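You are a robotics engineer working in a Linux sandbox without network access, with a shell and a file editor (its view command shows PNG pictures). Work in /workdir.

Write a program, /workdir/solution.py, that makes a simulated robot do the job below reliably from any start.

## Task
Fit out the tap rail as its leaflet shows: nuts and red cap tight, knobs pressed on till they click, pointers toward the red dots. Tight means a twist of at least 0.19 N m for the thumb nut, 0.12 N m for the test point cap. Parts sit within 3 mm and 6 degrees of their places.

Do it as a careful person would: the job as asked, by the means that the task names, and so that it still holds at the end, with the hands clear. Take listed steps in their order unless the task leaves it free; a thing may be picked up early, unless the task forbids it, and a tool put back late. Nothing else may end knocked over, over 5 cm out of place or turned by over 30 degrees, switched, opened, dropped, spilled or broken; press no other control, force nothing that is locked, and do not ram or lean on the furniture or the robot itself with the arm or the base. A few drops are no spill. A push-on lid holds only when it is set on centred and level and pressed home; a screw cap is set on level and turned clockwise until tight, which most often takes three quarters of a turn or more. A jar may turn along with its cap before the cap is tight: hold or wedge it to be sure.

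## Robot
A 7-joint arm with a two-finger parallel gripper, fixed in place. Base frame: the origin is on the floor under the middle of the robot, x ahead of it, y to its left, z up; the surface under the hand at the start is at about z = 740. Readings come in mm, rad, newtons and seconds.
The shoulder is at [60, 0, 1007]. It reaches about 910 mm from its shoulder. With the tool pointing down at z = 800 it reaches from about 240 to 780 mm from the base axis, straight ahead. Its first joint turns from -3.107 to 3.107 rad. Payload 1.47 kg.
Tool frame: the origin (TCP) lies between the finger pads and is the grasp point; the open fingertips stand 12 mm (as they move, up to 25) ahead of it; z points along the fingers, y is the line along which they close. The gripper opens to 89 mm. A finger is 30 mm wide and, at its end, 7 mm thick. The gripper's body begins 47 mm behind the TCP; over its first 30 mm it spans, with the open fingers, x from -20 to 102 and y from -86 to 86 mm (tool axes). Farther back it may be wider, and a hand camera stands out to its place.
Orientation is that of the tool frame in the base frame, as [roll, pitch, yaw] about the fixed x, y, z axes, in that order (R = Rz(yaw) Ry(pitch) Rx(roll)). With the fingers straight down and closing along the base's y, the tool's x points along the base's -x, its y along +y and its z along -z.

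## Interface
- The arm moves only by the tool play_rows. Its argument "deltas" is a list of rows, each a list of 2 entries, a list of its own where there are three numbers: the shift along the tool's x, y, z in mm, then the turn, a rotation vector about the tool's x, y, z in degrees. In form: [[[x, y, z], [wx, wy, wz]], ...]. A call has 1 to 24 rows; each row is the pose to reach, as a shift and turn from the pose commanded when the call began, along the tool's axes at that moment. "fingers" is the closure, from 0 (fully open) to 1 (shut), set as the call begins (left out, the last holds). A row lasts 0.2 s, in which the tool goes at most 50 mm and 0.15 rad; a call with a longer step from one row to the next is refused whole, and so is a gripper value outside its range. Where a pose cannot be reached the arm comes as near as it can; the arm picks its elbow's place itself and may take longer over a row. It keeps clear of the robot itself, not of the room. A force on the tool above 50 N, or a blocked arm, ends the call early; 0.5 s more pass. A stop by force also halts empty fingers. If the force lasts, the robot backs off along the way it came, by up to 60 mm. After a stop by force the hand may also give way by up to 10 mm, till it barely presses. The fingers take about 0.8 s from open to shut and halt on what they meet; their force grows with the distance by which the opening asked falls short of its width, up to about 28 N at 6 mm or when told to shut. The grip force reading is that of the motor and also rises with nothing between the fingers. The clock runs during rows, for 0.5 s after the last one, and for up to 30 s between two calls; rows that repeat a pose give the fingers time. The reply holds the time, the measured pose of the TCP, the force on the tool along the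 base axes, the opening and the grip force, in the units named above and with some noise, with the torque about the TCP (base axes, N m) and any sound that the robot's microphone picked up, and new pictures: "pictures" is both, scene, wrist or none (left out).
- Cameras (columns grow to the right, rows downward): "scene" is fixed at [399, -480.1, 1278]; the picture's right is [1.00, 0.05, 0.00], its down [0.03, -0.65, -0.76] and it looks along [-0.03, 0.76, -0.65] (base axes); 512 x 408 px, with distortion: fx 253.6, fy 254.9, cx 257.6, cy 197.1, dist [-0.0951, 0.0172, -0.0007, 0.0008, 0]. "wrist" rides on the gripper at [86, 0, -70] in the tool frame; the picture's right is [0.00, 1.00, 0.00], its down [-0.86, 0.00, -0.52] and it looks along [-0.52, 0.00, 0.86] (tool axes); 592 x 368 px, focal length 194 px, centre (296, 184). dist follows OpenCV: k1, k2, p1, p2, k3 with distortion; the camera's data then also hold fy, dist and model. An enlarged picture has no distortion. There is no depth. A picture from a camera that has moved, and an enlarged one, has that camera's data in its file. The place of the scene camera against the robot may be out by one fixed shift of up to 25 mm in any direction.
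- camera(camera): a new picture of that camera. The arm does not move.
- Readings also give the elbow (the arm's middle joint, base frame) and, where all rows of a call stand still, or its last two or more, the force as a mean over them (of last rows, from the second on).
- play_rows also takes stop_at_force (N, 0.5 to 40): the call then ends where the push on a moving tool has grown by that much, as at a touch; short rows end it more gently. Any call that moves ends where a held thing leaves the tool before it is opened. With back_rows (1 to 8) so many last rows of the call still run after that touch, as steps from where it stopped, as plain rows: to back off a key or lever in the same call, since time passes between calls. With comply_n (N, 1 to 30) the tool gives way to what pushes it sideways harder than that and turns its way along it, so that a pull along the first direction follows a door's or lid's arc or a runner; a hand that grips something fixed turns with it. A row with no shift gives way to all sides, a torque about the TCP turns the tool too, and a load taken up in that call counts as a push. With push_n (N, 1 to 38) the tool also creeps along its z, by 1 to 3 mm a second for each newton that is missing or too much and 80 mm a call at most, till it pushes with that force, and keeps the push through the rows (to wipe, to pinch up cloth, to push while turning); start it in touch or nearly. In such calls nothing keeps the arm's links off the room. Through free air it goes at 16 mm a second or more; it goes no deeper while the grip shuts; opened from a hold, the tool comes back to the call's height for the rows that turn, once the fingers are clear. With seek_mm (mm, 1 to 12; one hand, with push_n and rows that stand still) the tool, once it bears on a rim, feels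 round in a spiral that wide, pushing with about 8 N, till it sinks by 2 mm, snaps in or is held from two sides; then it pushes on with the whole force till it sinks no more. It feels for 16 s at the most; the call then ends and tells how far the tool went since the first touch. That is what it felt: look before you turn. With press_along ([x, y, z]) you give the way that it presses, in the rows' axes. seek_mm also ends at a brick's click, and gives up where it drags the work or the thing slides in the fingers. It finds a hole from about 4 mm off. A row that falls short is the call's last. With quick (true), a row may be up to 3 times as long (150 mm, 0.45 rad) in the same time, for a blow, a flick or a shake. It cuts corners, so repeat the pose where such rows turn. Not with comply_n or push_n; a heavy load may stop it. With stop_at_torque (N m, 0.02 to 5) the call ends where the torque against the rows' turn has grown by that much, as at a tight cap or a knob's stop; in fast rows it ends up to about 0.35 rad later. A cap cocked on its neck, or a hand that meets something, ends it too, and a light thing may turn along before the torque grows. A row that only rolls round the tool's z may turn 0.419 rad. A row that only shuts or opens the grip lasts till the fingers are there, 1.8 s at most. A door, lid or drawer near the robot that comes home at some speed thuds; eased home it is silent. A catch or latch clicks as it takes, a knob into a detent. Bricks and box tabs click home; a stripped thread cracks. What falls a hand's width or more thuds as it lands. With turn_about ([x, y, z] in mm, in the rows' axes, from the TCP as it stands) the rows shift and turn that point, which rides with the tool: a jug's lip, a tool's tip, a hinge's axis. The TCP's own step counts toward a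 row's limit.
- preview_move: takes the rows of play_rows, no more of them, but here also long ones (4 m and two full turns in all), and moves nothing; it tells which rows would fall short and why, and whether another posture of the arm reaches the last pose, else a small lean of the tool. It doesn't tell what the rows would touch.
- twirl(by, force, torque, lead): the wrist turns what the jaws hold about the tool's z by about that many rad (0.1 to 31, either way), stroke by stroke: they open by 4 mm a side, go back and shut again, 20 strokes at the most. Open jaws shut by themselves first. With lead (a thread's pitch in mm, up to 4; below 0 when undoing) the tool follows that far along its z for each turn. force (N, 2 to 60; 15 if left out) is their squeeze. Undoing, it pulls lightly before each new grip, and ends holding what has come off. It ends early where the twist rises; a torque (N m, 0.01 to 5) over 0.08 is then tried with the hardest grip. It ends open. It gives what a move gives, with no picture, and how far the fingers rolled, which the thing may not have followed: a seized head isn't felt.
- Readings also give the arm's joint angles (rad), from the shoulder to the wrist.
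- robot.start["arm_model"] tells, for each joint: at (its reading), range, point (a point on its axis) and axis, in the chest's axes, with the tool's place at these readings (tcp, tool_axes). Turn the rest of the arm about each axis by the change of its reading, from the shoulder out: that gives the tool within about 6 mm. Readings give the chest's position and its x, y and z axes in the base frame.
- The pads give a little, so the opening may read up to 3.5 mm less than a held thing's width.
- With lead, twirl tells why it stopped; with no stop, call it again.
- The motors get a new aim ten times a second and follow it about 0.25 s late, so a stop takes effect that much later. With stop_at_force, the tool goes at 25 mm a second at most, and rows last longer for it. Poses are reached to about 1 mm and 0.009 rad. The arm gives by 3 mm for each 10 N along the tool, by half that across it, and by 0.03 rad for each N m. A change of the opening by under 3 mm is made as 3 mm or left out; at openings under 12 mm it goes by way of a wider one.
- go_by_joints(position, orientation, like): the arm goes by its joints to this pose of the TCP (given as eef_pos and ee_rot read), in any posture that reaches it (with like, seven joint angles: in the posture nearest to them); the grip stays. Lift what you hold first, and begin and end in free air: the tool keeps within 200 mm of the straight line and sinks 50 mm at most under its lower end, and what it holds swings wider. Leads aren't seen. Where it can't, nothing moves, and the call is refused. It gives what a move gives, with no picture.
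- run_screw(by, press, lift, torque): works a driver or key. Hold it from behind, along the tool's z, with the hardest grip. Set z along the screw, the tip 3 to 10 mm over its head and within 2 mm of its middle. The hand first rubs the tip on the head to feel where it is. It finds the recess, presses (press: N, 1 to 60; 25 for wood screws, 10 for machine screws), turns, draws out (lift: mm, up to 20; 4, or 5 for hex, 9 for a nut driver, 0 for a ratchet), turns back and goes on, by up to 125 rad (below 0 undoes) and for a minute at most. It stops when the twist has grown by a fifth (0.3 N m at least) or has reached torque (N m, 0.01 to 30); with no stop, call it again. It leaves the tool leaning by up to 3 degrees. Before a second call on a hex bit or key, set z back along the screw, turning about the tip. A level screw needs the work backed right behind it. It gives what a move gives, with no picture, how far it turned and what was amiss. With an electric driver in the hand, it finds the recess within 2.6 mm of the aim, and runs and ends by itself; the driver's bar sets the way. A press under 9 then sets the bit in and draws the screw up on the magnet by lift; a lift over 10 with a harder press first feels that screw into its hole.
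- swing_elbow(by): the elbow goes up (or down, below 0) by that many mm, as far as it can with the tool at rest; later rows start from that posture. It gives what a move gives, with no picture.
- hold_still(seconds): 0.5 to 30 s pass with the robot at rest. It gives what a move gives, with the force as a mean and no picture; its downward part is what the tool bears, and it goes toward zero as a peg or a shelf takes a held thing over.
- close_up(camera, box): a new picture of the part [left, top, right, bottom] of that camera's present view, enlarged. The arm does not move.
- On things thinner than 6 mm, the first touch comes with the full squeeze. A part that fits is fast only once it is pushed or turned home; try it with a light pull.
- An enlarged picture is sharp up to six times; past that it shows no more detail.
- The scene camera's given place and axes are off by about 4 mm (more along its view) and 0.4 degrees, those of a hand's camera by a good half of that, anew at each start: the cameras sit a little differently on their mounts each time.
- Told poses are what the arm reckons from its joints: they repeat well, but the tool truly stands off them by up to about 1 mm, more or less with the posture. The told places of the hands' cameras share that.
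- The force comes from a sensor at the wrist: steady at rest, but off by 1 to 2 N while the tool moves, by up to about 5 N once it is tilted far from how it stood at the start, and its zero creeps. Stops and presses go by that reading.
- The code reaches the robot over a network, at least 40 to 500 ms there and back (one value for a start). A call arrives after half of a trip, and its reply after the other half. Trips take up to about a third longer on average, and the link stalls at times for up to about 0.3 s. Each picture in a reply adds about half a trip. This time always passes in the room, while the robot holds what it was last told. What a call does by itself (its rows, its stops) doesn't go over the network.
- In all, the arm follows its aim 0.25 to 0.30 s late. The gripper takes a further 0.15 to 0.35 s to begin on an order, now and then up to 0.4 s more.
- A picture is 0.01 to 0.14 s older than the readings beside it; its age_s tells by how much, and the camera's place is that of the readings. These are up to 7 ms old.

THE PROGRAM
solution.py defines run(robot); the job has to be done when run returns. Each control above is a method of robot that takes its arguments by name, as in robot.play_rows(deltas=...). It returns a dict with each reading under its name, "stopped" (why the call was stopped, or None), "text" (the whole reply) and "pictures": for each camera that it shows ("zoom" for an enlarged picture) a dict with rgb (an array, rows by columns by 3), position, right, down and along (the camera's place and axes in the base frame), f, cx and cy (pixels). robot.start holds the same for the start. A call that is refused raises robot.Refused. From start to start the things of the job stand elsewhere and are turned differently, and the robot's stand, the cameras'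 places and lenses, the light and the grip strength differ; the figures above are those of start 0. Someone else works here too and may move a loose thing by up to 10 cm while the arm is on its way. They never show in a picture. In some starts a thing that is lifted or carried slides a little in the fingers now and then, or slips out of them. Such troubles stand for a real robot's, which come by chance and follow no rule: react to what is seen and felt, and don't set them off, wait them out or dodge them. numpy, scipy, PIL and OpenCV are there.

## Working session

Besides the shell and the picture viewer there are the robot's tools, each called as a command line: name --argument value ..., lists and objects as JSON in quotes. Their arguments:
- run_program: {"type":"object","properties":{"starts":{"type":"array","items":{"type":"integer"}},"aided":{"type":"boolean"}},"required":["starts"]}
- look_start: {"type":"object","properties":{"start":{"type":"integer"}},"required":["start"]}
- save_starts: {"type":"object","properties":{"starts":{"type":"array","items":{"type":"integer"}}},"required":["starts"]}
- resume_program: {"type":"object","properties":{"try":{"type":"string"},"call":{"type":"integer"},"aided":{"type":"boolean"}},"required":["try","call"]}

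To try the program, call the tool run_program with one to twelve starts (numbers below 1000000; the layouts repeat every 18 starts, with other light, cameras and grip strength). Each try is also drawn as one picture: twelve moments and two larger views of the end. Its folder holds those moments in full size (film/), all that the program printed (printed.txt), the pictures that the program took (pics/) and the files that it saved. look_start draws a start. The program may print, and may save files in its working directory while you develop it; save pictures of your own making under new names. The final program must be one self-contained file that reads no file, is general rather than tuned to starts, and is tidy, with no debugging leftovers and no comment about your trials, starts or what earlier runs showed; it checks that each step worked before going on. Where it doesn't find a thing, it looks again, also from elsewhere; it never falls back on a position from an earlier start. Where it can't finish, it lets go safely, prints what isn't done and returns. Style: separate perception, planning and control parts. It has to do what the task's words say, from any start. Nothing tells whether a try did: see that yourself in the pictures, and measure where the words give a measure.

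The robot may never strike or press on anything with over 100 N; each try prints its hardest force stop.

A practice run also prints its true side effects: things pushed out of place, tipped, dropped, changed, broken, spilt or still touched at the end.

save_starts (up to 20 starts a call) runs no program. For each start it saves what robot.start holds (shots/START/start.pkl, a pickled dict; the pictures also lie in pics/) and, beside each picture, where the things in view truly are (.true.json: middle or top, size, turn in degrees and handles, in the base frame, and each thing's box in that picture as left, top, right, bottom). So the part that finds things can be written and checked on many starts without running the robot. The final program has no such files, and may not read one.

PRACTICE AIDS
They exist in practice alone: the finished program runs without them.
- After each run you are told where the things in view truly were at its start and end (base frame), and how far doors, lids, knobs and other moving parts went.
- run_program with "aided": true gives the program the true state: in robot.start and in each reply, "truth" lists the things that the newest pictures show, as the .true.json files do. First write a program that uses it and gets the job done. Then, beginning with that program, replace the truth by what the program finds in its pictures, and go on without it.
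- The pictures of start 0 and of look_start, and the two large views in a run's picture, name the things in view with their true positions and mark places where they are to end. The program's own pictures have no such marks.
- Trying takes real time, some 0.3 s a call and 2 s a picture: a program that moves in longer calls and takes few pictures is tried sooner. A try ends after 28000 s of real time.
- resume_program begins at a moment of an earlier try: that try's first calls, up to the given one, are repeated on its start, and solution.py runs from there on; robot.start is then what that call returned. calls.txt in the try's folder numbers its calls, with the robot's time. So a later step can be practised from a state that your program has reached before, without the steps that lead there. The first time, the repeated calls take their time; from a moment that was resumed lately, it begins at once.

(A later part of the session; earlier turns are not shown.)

```bash
cd /workdir; wc -l src/*; cat src/24_rail.py
```

```text
    89 src/00_head.py
   153 src/10_solids.py
   142 src/12_things.py
   188 src/20_view.py
   122 src/24_rail.py
   296 src/26_parts.py
   173 src/30_arm_model.py
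   263 src/34_plans.py
   177 src/40_arm.py
   152 src/42_scout.py
   176 src/43_handler.py
   200 src/44_job.py
  2131 total
class Plan:
    """A square grid of cells over the bench, in the axes of a pose."""

    def __init__(self, frame, xs, ys, cell):
        self.frame, self.cell = frame, cell
        x, y = np.meshgrid(np.arange(*xs, cell), np.arange(*ys, cell))
        self.points = frame.to_world(np.stack([x, y, np.zeros_like(x)], -1))

    @staticmethod
    def under(view, frame, cell):
        """The grid over the piece of bench that a view shows."""
        middle = frame.to_local(view.on_level(view.size / 2, frame.p[2]))
        corners = frame.to_local(view.on_level(view.size * np.array([(0, 0), (1, 0), (0, 1), (1, 1)]), frame.p[2]))
        low, high = np.maximum(corners.min(0), middle - 380), np.minimum(corners.max(0), middle + 380)
        return Plan(frame, (low[0], high[0]), (low[1], high[1]), cell)

    def picture(self, view, height=0.0):
        """The view as it falls on the level at this height, and where it covers the grid."""
        points = self.points + UP * height
        pixels = view.project(points)
        covered = view.shows(pixels) & (view.camera.to_local(points)[..., 2] > 10)
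        fine = self.cell * view.f / abs(view.camera.p[2] - points[0, 0, 2])
        smooth = cv2.GaussianBlur(view.rgb.astype(np.float32), (0, 0), max(0.6, 0.35 * fine))
        return sample(smooth, pixels), covered


def tints(rgb):
    """Log brightness, redness (red over green) and yellowness (green over blue)."""
    red, green, blue = np.moveaxis(np.log(rgb + 4.0), -1, 0)
    return (red + green + blue) / 3, red - green, green - blue


def wood_tint(rgb):
    """The redness and yellowness of the bench's wood, from colours of which many are the bench's."""
    _, red, yellow = tints(np.reshape(rgb, (-1, 3)).astype(np.float32))
    woody = (red > 0.1) & (red < 0.55) & (yellow > 0.22) & (yellow < 0.95)
    return np.array([np.median(red[woody]), np.median(yellow[woody])]) if woody.any() else np.array([0.3, 0.55])


def guess_rails(view, bench, count):
    """Likely poses of the rail: long dark boards with bare wood on both sides, in reach and near a point of the bench."""
    plan = Plan(Pose(bench), (-800, 800), (-800, 800), 6.0)
    away = np.linalg.norm(plan.points - bench, axis=-1)
    possible = (away < 620) & (abs(np.linalg.norm(plan.points[..., :2], axis=-1) - 590) < 180)
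    rgb, covered = plan.picture(view, 10)
    light, red, yellow = tints(rgb)
    tint = wood_tint(rgb[covered & (away < 200)])
    wood = ((abs(red - tint[0]) < 0.12) & (abs(yellow - tint[1]) < 0.2) & covered).astype(np.float32)
    around = cv2.blur(light * wood, (41, 41)) / (cv2.blur(wood, (41, 41)) + 1e-3)
    dark = np.clip((around - light) / 0.4, 0, 1) * covered
    u, v = np.meshgrid(*[np.arange(-36, 37) * plan.cell] * 2)
    found = []
    for yaw in np.arange(0, 180, 4) * DEG:
        along, across = u * np.cos(yaw) + v * np.sin(yaw), v * np.cos(yaw) - u * np.sin(yaw)

        def mean(image, inside):
            return cv2.filter2D(image.astype(np.float32), -1, (inside / inside.sum()).astype(np.float32))

        long = abs(along) < 190
        score = mean(dark, long & (abs(across) < 44)) - mean(dark, (abs(along) < 215) & (abs(across) < 70)) * 0.8
        for side in (-1, 1):
            score *= np.maximum(mean(wood * (1 - dark), long & (abs(side * across - 62) < 14)), 0) ** 0.5
        best = np.unravel_index((score * possible).argmax(), score.shape)
        found.append((score[best], plan.points[best], yaw))
    guesses = []
    for score, middle, yaw in sorted(found, key=lambda f: -f[0]):
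        if len(guesses) < count and all(np.linalg.norm(middle - g.p) > 80 for g in guesses):
            guesses.append(Pose.upright(middle, yaw))
    return guesses


def fit_rail(view, guess):
    """The rail's pose from a view from above, given a rough guess of its middle.  Returns (score, pose)."""
    board_middle = np.append(BOARD.outline.mean(0), 0)
    poses = [Pose.upright(guess.p - turn(UP * yaw) @ board_middle, yaw)
             for flip in (0, np.pi) for yaw in guess.yaw + flip + np.arange(-8, 9, 2) * DEG]
    results = search([view], RAIL, poses, grid(heading(guess.yaw), heading(guess.yaw + np.pi / 2), 70, 4))
    if not results:
        return 0.0, guess
    fits = [refine([view], RAIL, pose, np.array([8, 8, 3, 0, 0, 0.1]), blur=4) for _, pose in results[:3]]
    return max(fits, key=lambda fit: fit[0])


def calibrate(views, rail):
    """Finds how the camera sits off its assumed place, from the nipples seen from several sides.

    Returns the camera's error, the rail's pose and the misfit that is left (mm).
    """
    sightings = []
    for view in views:
        across = view.camera.R
        results = search([view], RAIL, [rail], grid(across[:, 0], across[:, 1], 12, 1.0))
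        if not results:
            continue
        _, seen = refine([view], RAIL, results[0][1], np.array([2, 2, 3, 0.005, 0.005, 0.01]), across, blur=4)
        for x in TAP_XS:
            tip = np.array([x, 0, 51.3])
            if view.shows(view.project(seen.to_world(tip)), 25):
                score, pose = refine([view], Shape(nipple(x), 0.6), seen, np.array([1, 1, 0, 0, 0, 0]), across)
                if score > 0.35:
                    sightings.append((view, tip, view.project(pose.to_world(tip))))
    if len(sightings) < 8:
        return Pose(), rail, np.inf
    spread = np.array([2.5] * 3 + [0.005] * 3 + [10, 10, 10, 0.001, 0.001, 0.05])

    def unpack(values):
        v = values * spread
        return Pose(v[:3], turn(v[3:6])), Pose(rail.p + v[6:9], turn(v[9:]) @ rail.R)

    def misfits(values):
        error, pose = unpack(values)
        gaps = []
        for view, tip, pixel in sightings:
            local = (view.camera @ error).to_local(pose.to_world(tip))
            gaps.append(local[:2] - (pixel - view.centre) / view.f * local[2])
        return np.r_[np.ravel(gaps) / 0.2, values]

    best = least_squares(misfits, np.zeros(12), loss="soft_l1", f_scale=1.5)
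    error, pose = unpack(best.x)
    return error, Pose.upright(pose.p, pose.yaw), 0.2 * np.percentile(abs(best.fun[:-12]), 75)
```

```bash
cd /workdir; cat src/42_scout.py; cat src/00_head.py
```

```text
class Scout:
    """Finds the rail and keeps track of what lies on the bench."""

    BENCH_GUESS = 740.0
    HIGH = 210.0
    # Turn and lean of the tool (degrees), distance, angle of sight and aim along the rail.
    CALIBRATION_VIEWS = ((0, 0, 170, 10, 0), (0, -20, 170, 30, 0), (60, 0, 140, 30, -35), (130, 0, 150, 25, -35),
                         (90, 25, 200, 20, 35), (0, 10, 320, 18, 0), (-60, 0, 140, 30, 35), (-130, 0, 150, 25, 35),
                         (-90, -20, 200, 25, -35))
    # Turn of the hand (degrees) and the places, in the rail's frame, that each survey looks at.
    SURVEYS = ((0, [(-290, 85), (0, 85), (290, 85), (290, -170), (0, -170), (-290, -170)]),
               (60, [(-400, -30), (-150, 130), (130, 130), (380, 60), (380, -200), (130, -130), (-130, -130),
                     (-380, -250)]))
    # Turn and slant of the hand (degrees) for the looks at a part that may have fallen over.
    ALL_ROUND = ((0, 0), (0, 35), (-110, 35), (110, 35))

    def __init__(self, robot, arm):
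        self.arm, self.camera = arm, HandCamera(robot, arm)
        self.scene = View(robot.start["pictures"]["scene"])
        self.bench = self.planner = self.wood = None

    @property
    def finder(self):
        return PartFinder(self.bench.rail, self.bench.assembly(), self.wood)

    def prepare(self):
        """Measures the rail and the camera's mount, then looks for the parts."""
        rail = self.find_rail()
        error, rail, misfit = calibrate(self.calibration_views(rail), rail)
        if misfit > 0.6:
            raise Setback("the rail could not be measured")
        self.camera.mount = self.camera.mount @ error
        self.bench = Bench(rail)
        self.planner = Planner(self.arm.kinematics, self.bench)
        views = self.survey(0)
        self.bench.clutter = self.finder.clutter(views, self.bench.parts)

    def find_rail(self):
        """Looks from above wherever the scene picture, or the last look, shows something like the rail."""
        kinematics = self.arm.kinematics
        guesses, visited = guess_rails(self.scene, self.BENCH_GUESS, 5), []
        while guesses and len(visited) < 8:
            guess = guesses.pop(0)
            yaw = guess.yaw + np.pi / 2
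            yaw += np.pi * (np.cos(yaw - kinematics.bearing(guess.p)) < 0)
            tool = viewpoint(guess.p, tool_down(yaw, 18 * DEG), 350, 18 * DEG)
            if (not 350 < kinematics.radius(guess.p) < 720 or kinematics.solve(tool) is None
                    or any(np.linalg.norm(guess.p - place) < 35 for place in visited)):
                continue
            self.arm.swing(tool)
            visited.append(guess.p)
            score, rail = fit_rail(self.camera.look(guess.p, 1.6), guess)
            if score > 0.4:
                return rail
            guesses = guess_rails(self.camera.look(guess.p, 1.0), self.BENCH_GUESS, 1) + guesses
        raise Setback("the rail was not found")

    def calibration_views(self, rail):
        views = []
        for yaw, lean, distance, sight, x in self.CALIBRATION_VIEWS:
            target = rail.to_world([x, 0, 50])
            tool = viewpoint(target, tool_down(rail.yaw + np.pi / 2 + yaw * DEG, lean * DEG), distance, sight * DEG)
            tool.p[2] = max(tool.p[2], rail.p[2] + 165)
            if self.arm.kinematics.solve(tool) is not None:
                self.arm.swing(tool)
                views.append(self.camera.look(target, max(2.6, distance / 80)))
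        return views

    def rise(self):
        self.arm.line(self.arm.kinematics.above(self.arm.aim, self.bench.level + self.HIGH))

    def look_down(self, target, zoom, side=0, slant=0):
        """A view of a point from high over the bench, or None where the arm cannot get there."""
        tool = self.planner.viewpoint(target, 340, side, slant)
        if tool is None:
            return None
        self.rise()
        self.arm.swing(tool)
        view = self.camera.look(target, zoom)
        view.screens.append((self.bench.assembly(), self.bench.rail))
        return view

    def survey(self, number):
        """Looks over the whole bench for standing parts.  Returns the views."""
        side, places = self.SURVEYS[number]
        views = list(filter(None, (self.look_down(self.bench.rail.to_world([x, y, 0]), 1.8, side) for x, y in places)))
        self.wood = wood_tint([view.rgb[::4, ::4] for view in views])
        self.bench.parts = self.finder.update(self.bench.parts, self.bench.loose_kinds(), views)
        return views

    def examine(self, kind, point):
        """Looks at a place from all sides.  Returns whether a part of this kind is there, whichever way up."""
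        point = np.r_[point[:2], self.bench.level - 0.4]
        views = list(filter(None, (self.look_down(point + kind.core, 5, *way) for way in self.ALL_ROUND)))
        part = self.finder.examine(kind, views, point) if views else Part(kind, Pose())
        if part.score > kind.sure:
            self.bench.parts = [part] + [other for other in self.bench.parts if not (
                other.kind is kind and other.overlaps(part) or np.linalg.norm(other.middle - part.middle) < 10)]
        return part.score > kind.sure

    def examine_oddities(self, kind, views, near=None):
        """Examines what stands out in the views, the likeliest first, till a part of this kind is found."""
        oddities = [oddity for view in views for oddity in self.finder.oddities(kind, view, self.bench.parts)]
        oddities.sort(key=lambda odd: -odd[0] + (0 if near is None else np.linalg.norm(odd[1] - near) / 400))
        tried = []
        for _, point in oddities:
            if len(tried) < 4 and all(np.linalg.norm(point - other) > 12 for other in tried):
                tried.append(point)
                if self.examine(kind, point):
                    return

    def recover(self, kind, point):
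        """Looks for a part that was dropped or tipped over near a point, and for what it has pushed aside."""
        self.bench.fallen.add(kind)
        point = np.r_[point[:2], self.bench.level]
        view = self.look_down(point, 1.8)
        if view is None:
            return
        kinds = [PANELS]
        if kind is not PANELS:
            self.examine_oddities(kind, [view], point)
            kinds = [other for other in self.bench.loose_kinds() if other not in (kind, PANELS)]
        self.bench.parts = self.finder.update(self.bench.parts, kinds, [view])

    def search(self, kind):
        """Looks again, and from elsewhere, till a part of this kind is known and it is sure which way up it is."""
        for number in range(len(self.SURVEYS)):
            if not self.bench.parts_of(kind):
                views = self.survey(number)
                if not self.bench.parts_of(kind) and kind.rests:
                    self.examine_oddities(kind, views)
        if not self.bench.parts_of(kind):
            raise Setback(f"no {kind.name} was found")
        for part in self.bench.parts_of(kind) if kind in self.bench.fallen and kind.rests else ():
            if not part.examined:
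                self.examine(kind, part.middle)

    def look_at(self, part):
        """Looks at a part from close by.  Returns the view, and the part as it is now or None."""
        kind, bench = part.kind, self.bench
        view = self.camera.look(part.middle, 1.2 if kind is PANELS else 2.4)
        if part.stands:
            bench.parts = self.finder.update(bench.parts, [k for k in bench.loose_kinds() if k is not PANELS], [view])
        else:
            score, pose = refine([view], kind.shape, part.pose, np.array([2, 2, 0, 0, 0, 0.05]), blur=6)
            bench.parts += [Part(kind, pose, score, True)] * int(score > 0.8 * kind.sure)
        if part in bench.parts:
            bench.parts.remove(part)
        return view, next((new for new in bench.parts_of(kind)
                           if new.stands == part.stands and part.overlaps(new)), None)


"""Fits out the tap rail as its leaflet shows.

Order: red cap, three seals, three taps, three spark switches, the control
panel, two thumb nuts, three bezels, three knobs.

The file has five parts: geometry, the shapes of the things, perception,
planning and control.  Lengths are in mm, angles in rad, forces in N.
"""
from copy import copy
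from dataclasses import dataclass, replace
from functools import cached_property
from itertools import chain, product

import cv2
import numpy as np
from scipy.optimize import least_squares
from scipy.spatial import cKDTree
from scipy.spatial.transform import Rotation

# =============================================================================
# Geometry
# =============================================================================

UP = np.array([0.0, 0.0, 1.0])
DEG = np.pi / 180


def unit(v):
    return v / np.maximum(np.linalg.norm(v, axis=-1, keepdims=True), 1e-9)


def wrap(angle, period=2 * np.pi):
    return (angle + period / 2) % period - period / 2


def turn(rotvec):
    return cv2.Rodrigues(np.array(rotvec, float))[0]


def rotvec_of(matrix):
    return Rotation.from_matrix(matrix).as_rotvec()


def heading(angle):
    return np.array([np.cos(angle), np.sin(angle), 0.0])


def bearing_of(vector):
    return np.arctan2(vector[1], vector[0])


class Pose:
    """A rigid placement: origin p, axes in the columns of R."""

    def __init__(self, p=(0, 0, 0), R=None):
        self.p = np.array(p, float)
        self.R = np.eye(3) if R is None else np.array(R, float)

    @staticmethod
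    def upright(p, yaw=0.0):
        return Pose(p, turn(UP * yaw))

    def __matmul__(self, other):
        return Pose(self.p + self.R @ other.p, self.R @ other.R)

    def inverse(self):
        return Pose(-self.R.T @ self.p, self.R.T)

    def to_world(self, points):
        return np.asarray(points, float) @ self.R.T + self.p

    def to_local(self, points):
        return (np.asarray(points, float) - self.p) @ self.R

    def shifted(self, shift):
        return Pose(self.p + shift, self.R)

    def raised(self, height):
        return self.shifted(UP * height)

    @property
    def yaw(self):
        return bearing_of(self.R[:, 0])

    @property
    def tilt(self):
        return np.arccos(np.clip(self.R[2, 2], -1, 1))
```

```bash
cd /workdir; cat src/34_plans.py; cat src/43_handler.py
```

```text
@dataclass(frozen=True)
class Grip:
    """A way to hold a kind of part."""

    width: float         # between the pads
    tips: float          # height of the fingertips over the part's foot
    room: float = 14.0   # how much wider the fingers open to take it
    turns: tuple = ()    # the tool's yaws in the part's frame; any if empty
    along: float = 0.0   # the grip's place on the part's x axis
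    roll: float = 0.0    # a sideways lean for more reach, which the part takes on as it is gripped
    ask: float = 0.0     # the opening asked for to hold it

    LET_GO = 7.0         # how much wider the fingers open to let go

    def tool(self, pose, yaw, lean=0.0):
        """The tool's pose that holds a part which stands at this pose."""
        axes = tool_down(yaw, lean)
        inset = 15 - 8 * min(1, lean / (12 * DEG))
        tip = pose.to_world([self.along, 0, self.tips + inset * np.sin(lean)])
        return Pose(tip - axes @ [inset - 15, 0, tip_ahead(self.width)], axes)

    @property
    def rolled(self):
        """The roll about the fingertips, in the tool's frame."""
        tip, spin = tip_ahead(self.width) * UP, turn([self.roll, 0, 0])
        return Pose(tip - spin @ tip, spin)


ALONG, ACROSS = (0, np.pi), (np.pi / 2, -np.pi / 2)

# For each kind, the best grip first.  A seal is soft and is held lightly to stay round.
GRIPS = {CAPS: [Grip(23.2, 4), Grip(23.2, 4, 8)],
         SEALS: [Grip(17.5, 2.5, ask=16), Grip(17.5, 2.5, 8, ask=16)],
         TAPS: [Grip(7.8, 30, 18)],
         SWITCHES: [Grip(30.7, 4, 14, ACROSS), Grip(30.7, 4, 8, ACROSS), Grip(25.7, 5.5, 12, ALONG)],
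         PANELS: [Grip(54, 2.8, 14, ALONG, along) for along in (5, -25, 35)]
         + [Grip(54, 4.2, 12, ALONG, 5, roll * DEG) for roll in (-5, 5, -8, 8)],
         NUTS: [Grip(25.6, 4), Grip(25.6, 4, 8)],
         BEZELS: [Grip(36.6, 2.5, 12), Grip(36.6, 2.5, 8)],
         KNOBS: [Grip(33.6, 8), Grip(33.6, 8, 8)]}
# The band and the width by which a fallen tap is moved where its spindle cannot be reached.
TAP_FOOT = ((1, 11), 23.4)


@dataclass(eq=False)
class Move:
    """A way to take a part and to set it at a goal."""

    part: Part
    grip: Grip
    goal: Pose
    take: Pose
    leave: Pose


def turning_hold(part, grip, band, axes, spin, level, beside):
    """Where a hand with these axes best takes a band of a part that is then turned by spin and set down again.

    The fingers stay over the level and off the points beside the part.
    Returns (merit, tool pose, how far the part has to fall when let go), or None.
    """
    kind = part.kind
    band = part.pose.to_world(np.outer(np.arange(*band, 0.5), UP))
    corners = tip_corners(grip.width) @ axes.T
    way = unit(np.cross(axes[:, 1], UP))
    along, high = (a.reshape(-1, 1) for a in np.meshgrid(np.arange(-32, 32.1, 1.0), [1.2, 2.5, 4, 6, 9]))
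    origins = band.mean(0) * [1, 1, 0] + along * way + (level + high) * UP - corners[corners[:, 2].argmin()]
    x, _, z = np.moveaxis((band - origins[:, None]) @ axes, -1, 0)
    depth = tip_ahead(grip.width) - z
    held = 0.5 * np.clip(np.minimum(15 - abs(x), np.minimum(depth, 33 - depth)) / 2, 0, 1).sum(1)
    tips_low = ((origins[:, None] + corners) @ spin[2]).min(1)
    fall = np.maximum((part.surface @ spin[2]).min() - tips_low + 1, 0)
    merit = np.where(held > 2.5, 3 * np.sqrt(np.minimum(held, 16)) - 0.6 * fall, -np.inf)
    for i in np.argsort(-merit)[:min(120, np.isfinite(merit).sum())]:
        tool = Pose(origins[i], axes)
        if (hand_clearance(beside, tool, grip.width + grip.room) > 2
                and (kind is not TAPS or hand_clearance(part.surface[::3], tool, grip.width + 5) > 2.5)):
            return merit[i], tool, fall[i]
    return None


class Bench:
    """What is known of the things on the bench."""

    def __init__(self, rail):
        self.rail = rail
        self.fitted = []
        self.parts = []
        self.fallen = set()  # the kinds of which a part may have fallen over
        self.clutter = np.zeros((0, 3))
        self.bumps = []      # tool poses that the hand could not get to

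    @property
    def level(self):
        return self.rail.p[2]

    def loose_kinds(self):
        return [kind for kind in KINDS if any(seat.kind is kind and seat not in self.fitted for seat in SEATS)]

    def parts_of(self, kind):
        return sorted((part for part in self.parts if part.kind is kind), key=lambda part: -part.score)

    def mark_fitted(self, seat):
        self.fitted.append(seat)
        self.parts, self.bumps = [part for part in self.parts if part.kind in self.loose_kinds()], []

    def forget(self, kind):
        self.parts, self.bumps = [part for part in self.parts if part.kind is not kind], []

    def bumped(self, tool):
        return any(np.hypot(*(bump.p - tool.p)[:2]) < 15 and np.trace(bump.R.T @ tool.R) > 2.8 for bump in self.bumps)

    def assembly(self):
        """The rail with what is fitted to it so far."""
        return Shape(RAIL.solids + [solid for seat in self.fitted for solid in seat.kind.shape.placed(seat.pose)], 2.0)

    def obstacles(self, without=None):
        """Points on top of the rail and the parts."""
        things = [(RAIL, self.rail)] + [(seat.kind.shape, self.rail @ seat.pose) for seat in self.fitted]
        return np.vstack([pose.to_world(shape.surface) for shape, pose in things]
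                         + [part.surface for part in self.parts if part is not without])


class Planner:
    """Chooses how the hand comes at things."""

    APPROACH = 80.0
    LEANS = np.array([0, 14, 22, 30, 38, 46]) * DEG
    # As far as the hand can lean close to the bench, camera down and camera up.
    TURNING_LEANS = np.array([-32, -15, 0, 15, 30, 45, 60]) * DEG

    def __init__(self, kinematics, bench):
        self.kinematics, self.bench = kinematics, bench

    def merit(self, tool, gap, obstacles, wrist):
        """How well a tool pose suits; None where it would hit something known or is out of reach."""
        if self.kinematics.stretch(tool.raised(self.APPROACH)) > Kinematics.REACH or self.bench.bumped(tool):
            return None
        clear = hand_clearance(obstacles, tool, gap)
        joints = self.kinematics.solve(tool) if clear > 1.5 else None
        if (joints is None or not self.kinematics.wrist_is_clear(joints, obstacles, self.bench.level)
                or self.kinematics.solve(tool.raised(self.APPROACH)) is None):
            return None
        return (min(clear, 10) + 0.4 * min(hand_clearance(self.bench.clutter, tool, gap), 8)
                - 1.2 * abs(joints[6] - wrist) - 7 * blocks_sight(obstacles, tool))

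    def holds(self, grip, pose, room, lean=0.0, without=None, roll=Pose(), wrist=0.0):
        """The ways to hold a part at a pose, as {index of the yaw: (merit, tool pose)}."""
        obstacles = self.bench.obstacles(without)
        obstacles = obstacles[np.linalg.norm((obstacles - pose.p)[:, :2], axis=1) < 200 + 200 * lean]
        tools = [grip.tool(pose, pose.yaw + t, lean) @ roll for t in grip.turns or np.arange(0, 360, 10) * DEG]
        merits = [self.merit(tool, grip.width + room, obstacles, wrist) for tool in tools]
        return {i: (merit, tool) for i, (merit, tool) in enumerate(zip(merits, tools)) if merit is not None}

    def transfer(self, part, goal, lean=0.0):
        """The best move of a part to a goal, or None.  A threaded part is left with room to turn the wrist."""
        keyed, wrist = part.kind.period > np.pi, -1.2 * (part.kind in TIGHT)
        for grip in GRIPS[part.kind]:
            takes = self.holds(grip, part.pose, grip.room, lean, part, grip.rolled)
            leaves = self.holds(grip, goal, Grip.LET_GO, lean, part, wrist=wrist) if takes else {}
            pairs = [(takes[i][0] + 1.5 * leaves[j][0], i, j) for i in takes for j in leaves if i == j or not keyed]
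            if pairs:
                _, i, j = max(pairs)
                return Move(part, grip, goal, takes[i][1], leaves[j][1])
        return None

    def at_seat(self, seat):
        """The best tool pose for working on a part that is on its pin."""
        holds = self.holds(GRIPS[seat.kind][0], self.bench.rail @ seat.pose, Grip.LET_GO)
        return max(holds.values(), key=lambda hold: hold[0])[1]

    def free_spots(self, part):
        """Roomy places in easy reach where a part may be set down, best first."""
        points = Plan(self.bench.rail, (-300, 301), (-260, -60), 15.0).points.reshape(-1, 3)
        taken = cKDTree(np.vstack([self.bench.obstacles(part), self.bench.clutter])[:, :2])
        spine = np.outer(np.arange(-115, 126, 30) if part.kind is PANELS else [0], self.bench.rail.R[:, 0])
        room = taken.query((points[:, None] + spine)[..., :2])[0].min(1) - part.kind.radius
        radii = np.array([self.kinematics.radius(point) for point in points])
        merit = np.minimum(room, 45 if part.stands else 70) - 0.02 * np.linalg.norm(points - part.pose.p, axis=1)
        spots = []
        for i in np.argsort(-merit):
            if room[i] > 12 and 330 < radii[i] < 640 and all(np.linalg.norm(points[i] - s.p) > 40 for s in spots):
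                swing = self.kinematics.bearing(points[i]) - self.kinematics.bearing(part.pose.p)
                spots.append(Pose.upright(points[i], self.bench.rail.yaw if len(spine) > 1 else part.pose.yaw + swing))
        return spots[:4]

    def relocation(self, part):
        """A move that makes a part handier: nearer to upright if it has fallen over, else to a better place."""
        if not part.stands:
            return self.turning(part, True) or self.turning(part, False)
        spots = self.free_spots(part)
        moves = (self.transfer(part, spot, lean) for lean in self.LEANS for spot in spots)
        return next(filter(None, moves), None)

    def turning_takes(self, part, upward, obstacles):
        """The ways to take a fallen part, as (merit, grip, tool pose, the turn it is given, its fall), best first.

        The fingers close along a level hinge, and the hand leans about it.  That turns a part by a quarter
        at most: one that lies on its top is laid on its edge first.
        """
        kind, tilt = part.kind, part.pose.tilt
        if tilt < 135 * DEG:
            hinges, wanted, spare = [unit(np.cross(part.pose.R[:, 2], UP))], tilt, kind.steady * DEG
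        else:
            hinges = [heading(part.pose.yaw + a * DEG) for a in range(0, 180, 20 if kind.turned else 90)]
            wanted, spare = 92 * DEG, 8 * DEG
        takes, beside = [], obstacles[part.distance(obstacles) < 30]
        bands = [(kind.band, GRIPS[kind][0].width)] + [TAP_FOOT] * (kind is TAPS and not upward)
        for (band, width), hinge, side, lean in product(bands, hinges, (1, -1), self.TURNING_LEANS):
            angle = upward * abs(np.clip(lean + side * wanted, *self.TURNING_LEANS[[0, -1]]) - lean)
            if upward and wanted - angle > max(spare, wanted - 91 * DEG):
                continue
            width = np.ptp(part.surface @ hinge) if kind is SWITCHES else width
            grip, spin = replace(GRIPS[kind][0], width=width), turn(hinge * angle)
            axes = tool_down(bearing_of(side * hinge) + np.pi / 2, lean)
            hold = turning_hold(part, grip, band, axes, spin, self.bench.level, beside)
            merit = hold and self.merit(hold[1], grip.width + grip.room, obstacles, 0.0)
            if merit is not None:
                takes.append((merit + 2 * hold[0] + 8 * angle - 2 * abs(lean), grip, hold[1], spin, hold[2]))
        return sorted(takes, key=lambda take: -take[0])

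    def turning(self, part, upward):
        """A move that sets a fallen part down in a roomy place, turned upward or as it lay.

        Unless it then stands, it is laid so that the next move can turn it on.
        """
        spots, known = self.free_spots(part), self.bench.obstacles(part)
        obstacles = np.vstack([known, self.bench.clutter])
        for _, grip, take, spin, fall in self.turning_takes(part, upward, obstacles if upward else known)[:4]:
            moves = []
            for spot, yaw in product(spots, np.arange(0, 360, 24) * DEG):
                laid = Part(part.kind, at_rest(part.kind, turn(UP * yaw) @ spin @ part.pose.R, spot.p))
                leave = laid.pose.raised(fall) @ part.pose.inverse() @ take
                merit = self.merit(leave, grip.width + Grip.LET_GO, obstacles, 0.0)
                if merit is not None and laid.pose.tilt > 40 * DEG:
                    onward = self.turning_takes(laid, True, obstacles)
                    merit = merit + onward[0][0] if onward else None
                if merit is not None:
                    moves.append((merit, Move(part, grip, laid.pose, take, leave)))
            if moves:
                return max(moves, key=lambda move: move[0])[1]
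        return None

    def next_move(self, kind, goal):
        """Takes a part of this kind to the goal, else makes one handier, else takes away what stands beside it."""
        parts = sorted(self.bench.parts_of(kind), key=lambda part: not part.stands)
        beside = [other for part in parts for other in self.bench.parts
                  if other is not part and other.distance(part.middle) < 60]
        moves = chain((self.transfer(part, goal) for part in parts if part.stands),
                      map(self.relocation, parts + beside))
        return next(filter(None, moves), None)

    def viewpoint(self, target, distance, side=0, slant=0):
        """A reachable tool pose that looks down on a point, turned by about side and slanting by slant degrees."""
        for yaw in side + np.array([0, 30, -30, 60, -60]):
            for lean in np.array([18, 10, 26, 0, 34, -10, 42]) - slant:
                axes = tool_down(self.bench.rail.yaw + np.pi / 2 + yaw * DEG, lean * DEG)
                tool = viewpoint(target, axes, distance, 18 * DEG)
                if self.kinematics.solve(tool) is not None:
                    return tool
        return None


class Handler:
    """Picks parts up, carries them and sets them down."""

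    CRUISE = 135.0

    def __init__(self, scout):
        self.scout, self.arm, self.camera = scout, scout.arm, scout.camera
        self.bench, self.planner = scout.bench, scout.planner
        self.move = None       # the move of the part in the hand
        self.in_hand = Pose()  # that part's pose in the tool's frame

    def hang(self, tool):
        """How far the fingers, or what they hold, reach below the TCP."""
        points = tip_corners(self.arm.gap)
        if self.move is not None:
            points = np.vstack([points, self.in_hand.to_world(self.move.part.kind.shape.surface)])
        return -(points @ tool.R[2]).min()

    def travel(self, goal):
        """Rises, goes over everything on the bench and comes down on a pose.  One that fails is not planned again."""
        arm, kinematics = self.arm, self.arm.kinematics
        try:
            if self.move is None and (arm.aim.tilt < 170 * DEG or max(abs(arm.joints[[2, 4]])) > 0.7):
                self.scout.rise()
                arm.swing(kinematics.above(goal, arm.aim.p[2]))
            height = self.bench.level + self.CRUISE + max(self.hang(arm.aim), self.hang(goal))
            up, over = kinematics.above(arm.aim, height), kinematics.above(goal, height)
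            path = kinematics.sweep(up, arm.joints, over, arm.posture(over))
            arm.go(between(arm.aim, up, 30) + path + between(over, goal, 30))
        except Setback as setback:
            if not arm.only_slipped(str(setback)):
                self.bench.bumps.append(goal)
            raise

    def fetch(self, kind, goal):
        """Ends with a part of this kind in the hand, held so that it can be set at the goal."""
        for _ in range(10):
            self.scout.search(kind)
            move = self.planner.next_move(kind, goal)
            if move is None:
                self.bench.forget(kind)
                raise Setback(f"no {kind.name} can be gripped")
            if self.pick(move):
                if move.goal is goal:
                    return
                self.put_down(move.leave)
        raise Setback(f"no {kind.name} could be picked up")

    def pick(self, move):
        """Takes the part of a move.  Returns False where it is not as it was thought to be."""
        part, grip, kind = move.part, move.grip, move.part.kind
        self.travel(move.take.raised(Planner.APPROACH))
        self.arm.set_gap(grip.width + grip.room)
        self.arm.zero_force()
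        view, seen = self.scout.look_at(part)
        if seen is None:
            return False
        period = kind.period if part.stands else 2 * np.pi
        turned = wrap(rotvec_of(seen.pose.R @ part.pose.R.T)[2], period) if period else 0.0
        height = self.bench.level - 0.4 if part.stands else part.pose.p[2]
        seen.pose = Pose([*seen.pose.p[:2], height], turn(UP * turned) @ part.pose.R)
        take = seen.pose @ part.pose.inverse() @ move.take
        if (np.linalg.norm(seen.pose.p - part.pose.p) > 6 or abs(turned) > 8 * DEG
                or hand_clearance(self.bench.obstacles(seen), take, grip.width + grip.room) < 0.5):
            return False
        self.grasp(replace(move, part=seen, take=take), [view])
        return True

    def grasp(self, move, views):
        """Comes down round a part, makes sure that it is between the fingers, grips and lifts it."""
        arm, part, grip, kind = self.arm, move.part, move.grip, move.part.kind
        if arm.feel(move.take, 4.5, 5) and arm.pose.p[2] > move.take.p[2] + 2:
            part.examined = False
            self.bench.fallen.add(kind)
            self.bench.bumps.append(move.take)
            raise Setback(f"the fingers met something over the {kind.name}")
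        pose = self.see_between_fingers(part, views)
        arm.set_gap(grip.ask)
        arm.rest(2)
        self.bench.parts = [other for other in self.bench.parts if other is not part]
        self.move, self.in_hand = move, grip.rolled @ arm.pose.inverse() @ pose
        self.in_hand.p[1] = 0.0
        if not self.grips():
            self.let_go(0)
            self.scout.recover(kind, part.middle)
            raise Setback(f"the fingers did not close on the {kind.name} as they should")
        if arm.feel(move.take.raised(10), 5, 40):
            self.let_go(Planner.APPROACH)
            raise Setback(f"the {kind.name} does not come away")
        arm.line(move.take.raised(Planner.APPROACH), 15)

    def see_between_fingers(self, part, views):
        """The pose of the part that the open fingers stand round, as far as the camera can see it."""
        kind = part.kind
        low = self.camera.look(part.middle, {PANELS: 1.2, TAPS: 2.6}.get(kind, 3.5))
        if views and not self.scout.finder.in_sight(part.middle, low):
            return part.pose
        slack = np.array([2, 2, 2, 0, 0, 0 if kind.turned and part.stands else 0.05])
        score, pose = refine(views + [low], kind.shape, part.pose, slack, blur=8)
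        if min(score, refine([low], kind.shape, pose, np.array([1, 1, 0, 0, 0, 0]))[0]) < 0.6 * kind.sure:
            raise Setback(f"the {kind.name} is not between the fingers")
        return pose

    def grips(self):
        """Whether the opening is that of the part which should be in the hand."""
        return -3.5 < self.arm.gap - self.move.grip.width < 2.0

    def check_held(self, view):
        """Measures where the part sits between the fingers."""
        kind, expected = self.move.part.kind, view.tool @ self.in_hand
        score, pose = sight_held(view, kind, expected)
        if not self.grips() or score < 0.6 * kind.sure or np.linalg.norm(pose.p - expected.p) > 1.8:
            raise Setback(f"the {kind.name} has moved in the fingers")
        self.in_hand = view.tool.inverse() @ pose

    def tool_for(self, goal, near):
        """The tool's pose, close to near, that has the held part at the goal."""
        kind, part = self.move.part.kind, near @ self.in_hand
        spin = wrap(goal.yaw - part.yaw, kind.period) if kind.period else 0.0
        upright = Pose.upright(goal.p, part.yaw + spin)
        return upright @ self.in_hand.inverse()

    def put_down(self, tool):
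        """Sets the held part on the bench, with the tool at about this pose."""
        arm, part = self.arm, self.move.part
        self.travel(tool.raised(40))
        arm.zero_force()
        arm.feel(tool.raised(8), 5, 3) or arm.feel(tool.raised(-3), 1.2, 3)
        if arm.pose.p[2] > tool.p[2] + 8:
            raise Setback("the place for setting a part down is taken")
        placed = Part(part.kind, arm.pose @ self.in_hand, 1.0)
        self.let_go(placed.surface[:, 2].max() - self.bench.level + 15)
        if part.stands:
            self.bench.parts.append(replace(placed, pose=Pose.upright(placed.pose.p, placed.pose.yaw)))
        else:
            self.scout.recover(part.kind, placed.middle)

    def let_go(self, rise):
        self.arm.set_gap(max(self.arm.gap, self.move.grip.width) + Grip.LET_GO)
        self.move = None
        self.arm.line(self.arm.aim.raised(rise), 12)

    def holds_something(self):
        """Whether anything is left in the hand.  Round a soft part the fingers would not close, so it is looked for."""
        grip, kind = self.move.grip, self.move.part.kind
        self.arm.rest(8)
        if not grip.ask:
            return self.arm.gap > 0.5 * grip.width
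        points = (self.arm.pose @ self.in_hand).to_world(kind.shape.surface)
        view = self.camera.look(points.mean(0), 3)
        return has_colour(view.colours(points), kind.colour, self.scout.wood).mean() > 0.25

    def back_off(self):
        """Lifts the hand gently after a setback and empties it.  What does not come along is let go."""
        if self.arm.feel(self.arm.aim.raised(45), 4.5, 25):
            self.move = None
            self.arm.set_gap(self.arm.gap + Grip.LET_GO)
            self.arm.feel(self.arm.aim.raised(45), 4.5, 25)
        if self.move is not None:
            self.empty_hand()

    def empty_hand(self):
        """Puts back what is still in the hand, or looks for what has fallen out of it."""
        move = self.move
        if not self.holds_something():
            self.let_go(0)
            self.scout.recover(move.part.kind, self.arm.pose.p)
        elif move.part.surface[:, 2].min() < self.bench.level + 5 and not move.grip.roll:
            self.put_down(move.take)
        else:
            spots = self.planner.free_spots(move.part)
            if not spots:
                raise Setback("there is no room to set a part down")
            self.put_down(spots[0] @ move.part.pose.inverse() @ move.take @ move.grip.rolled.inverse())
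```

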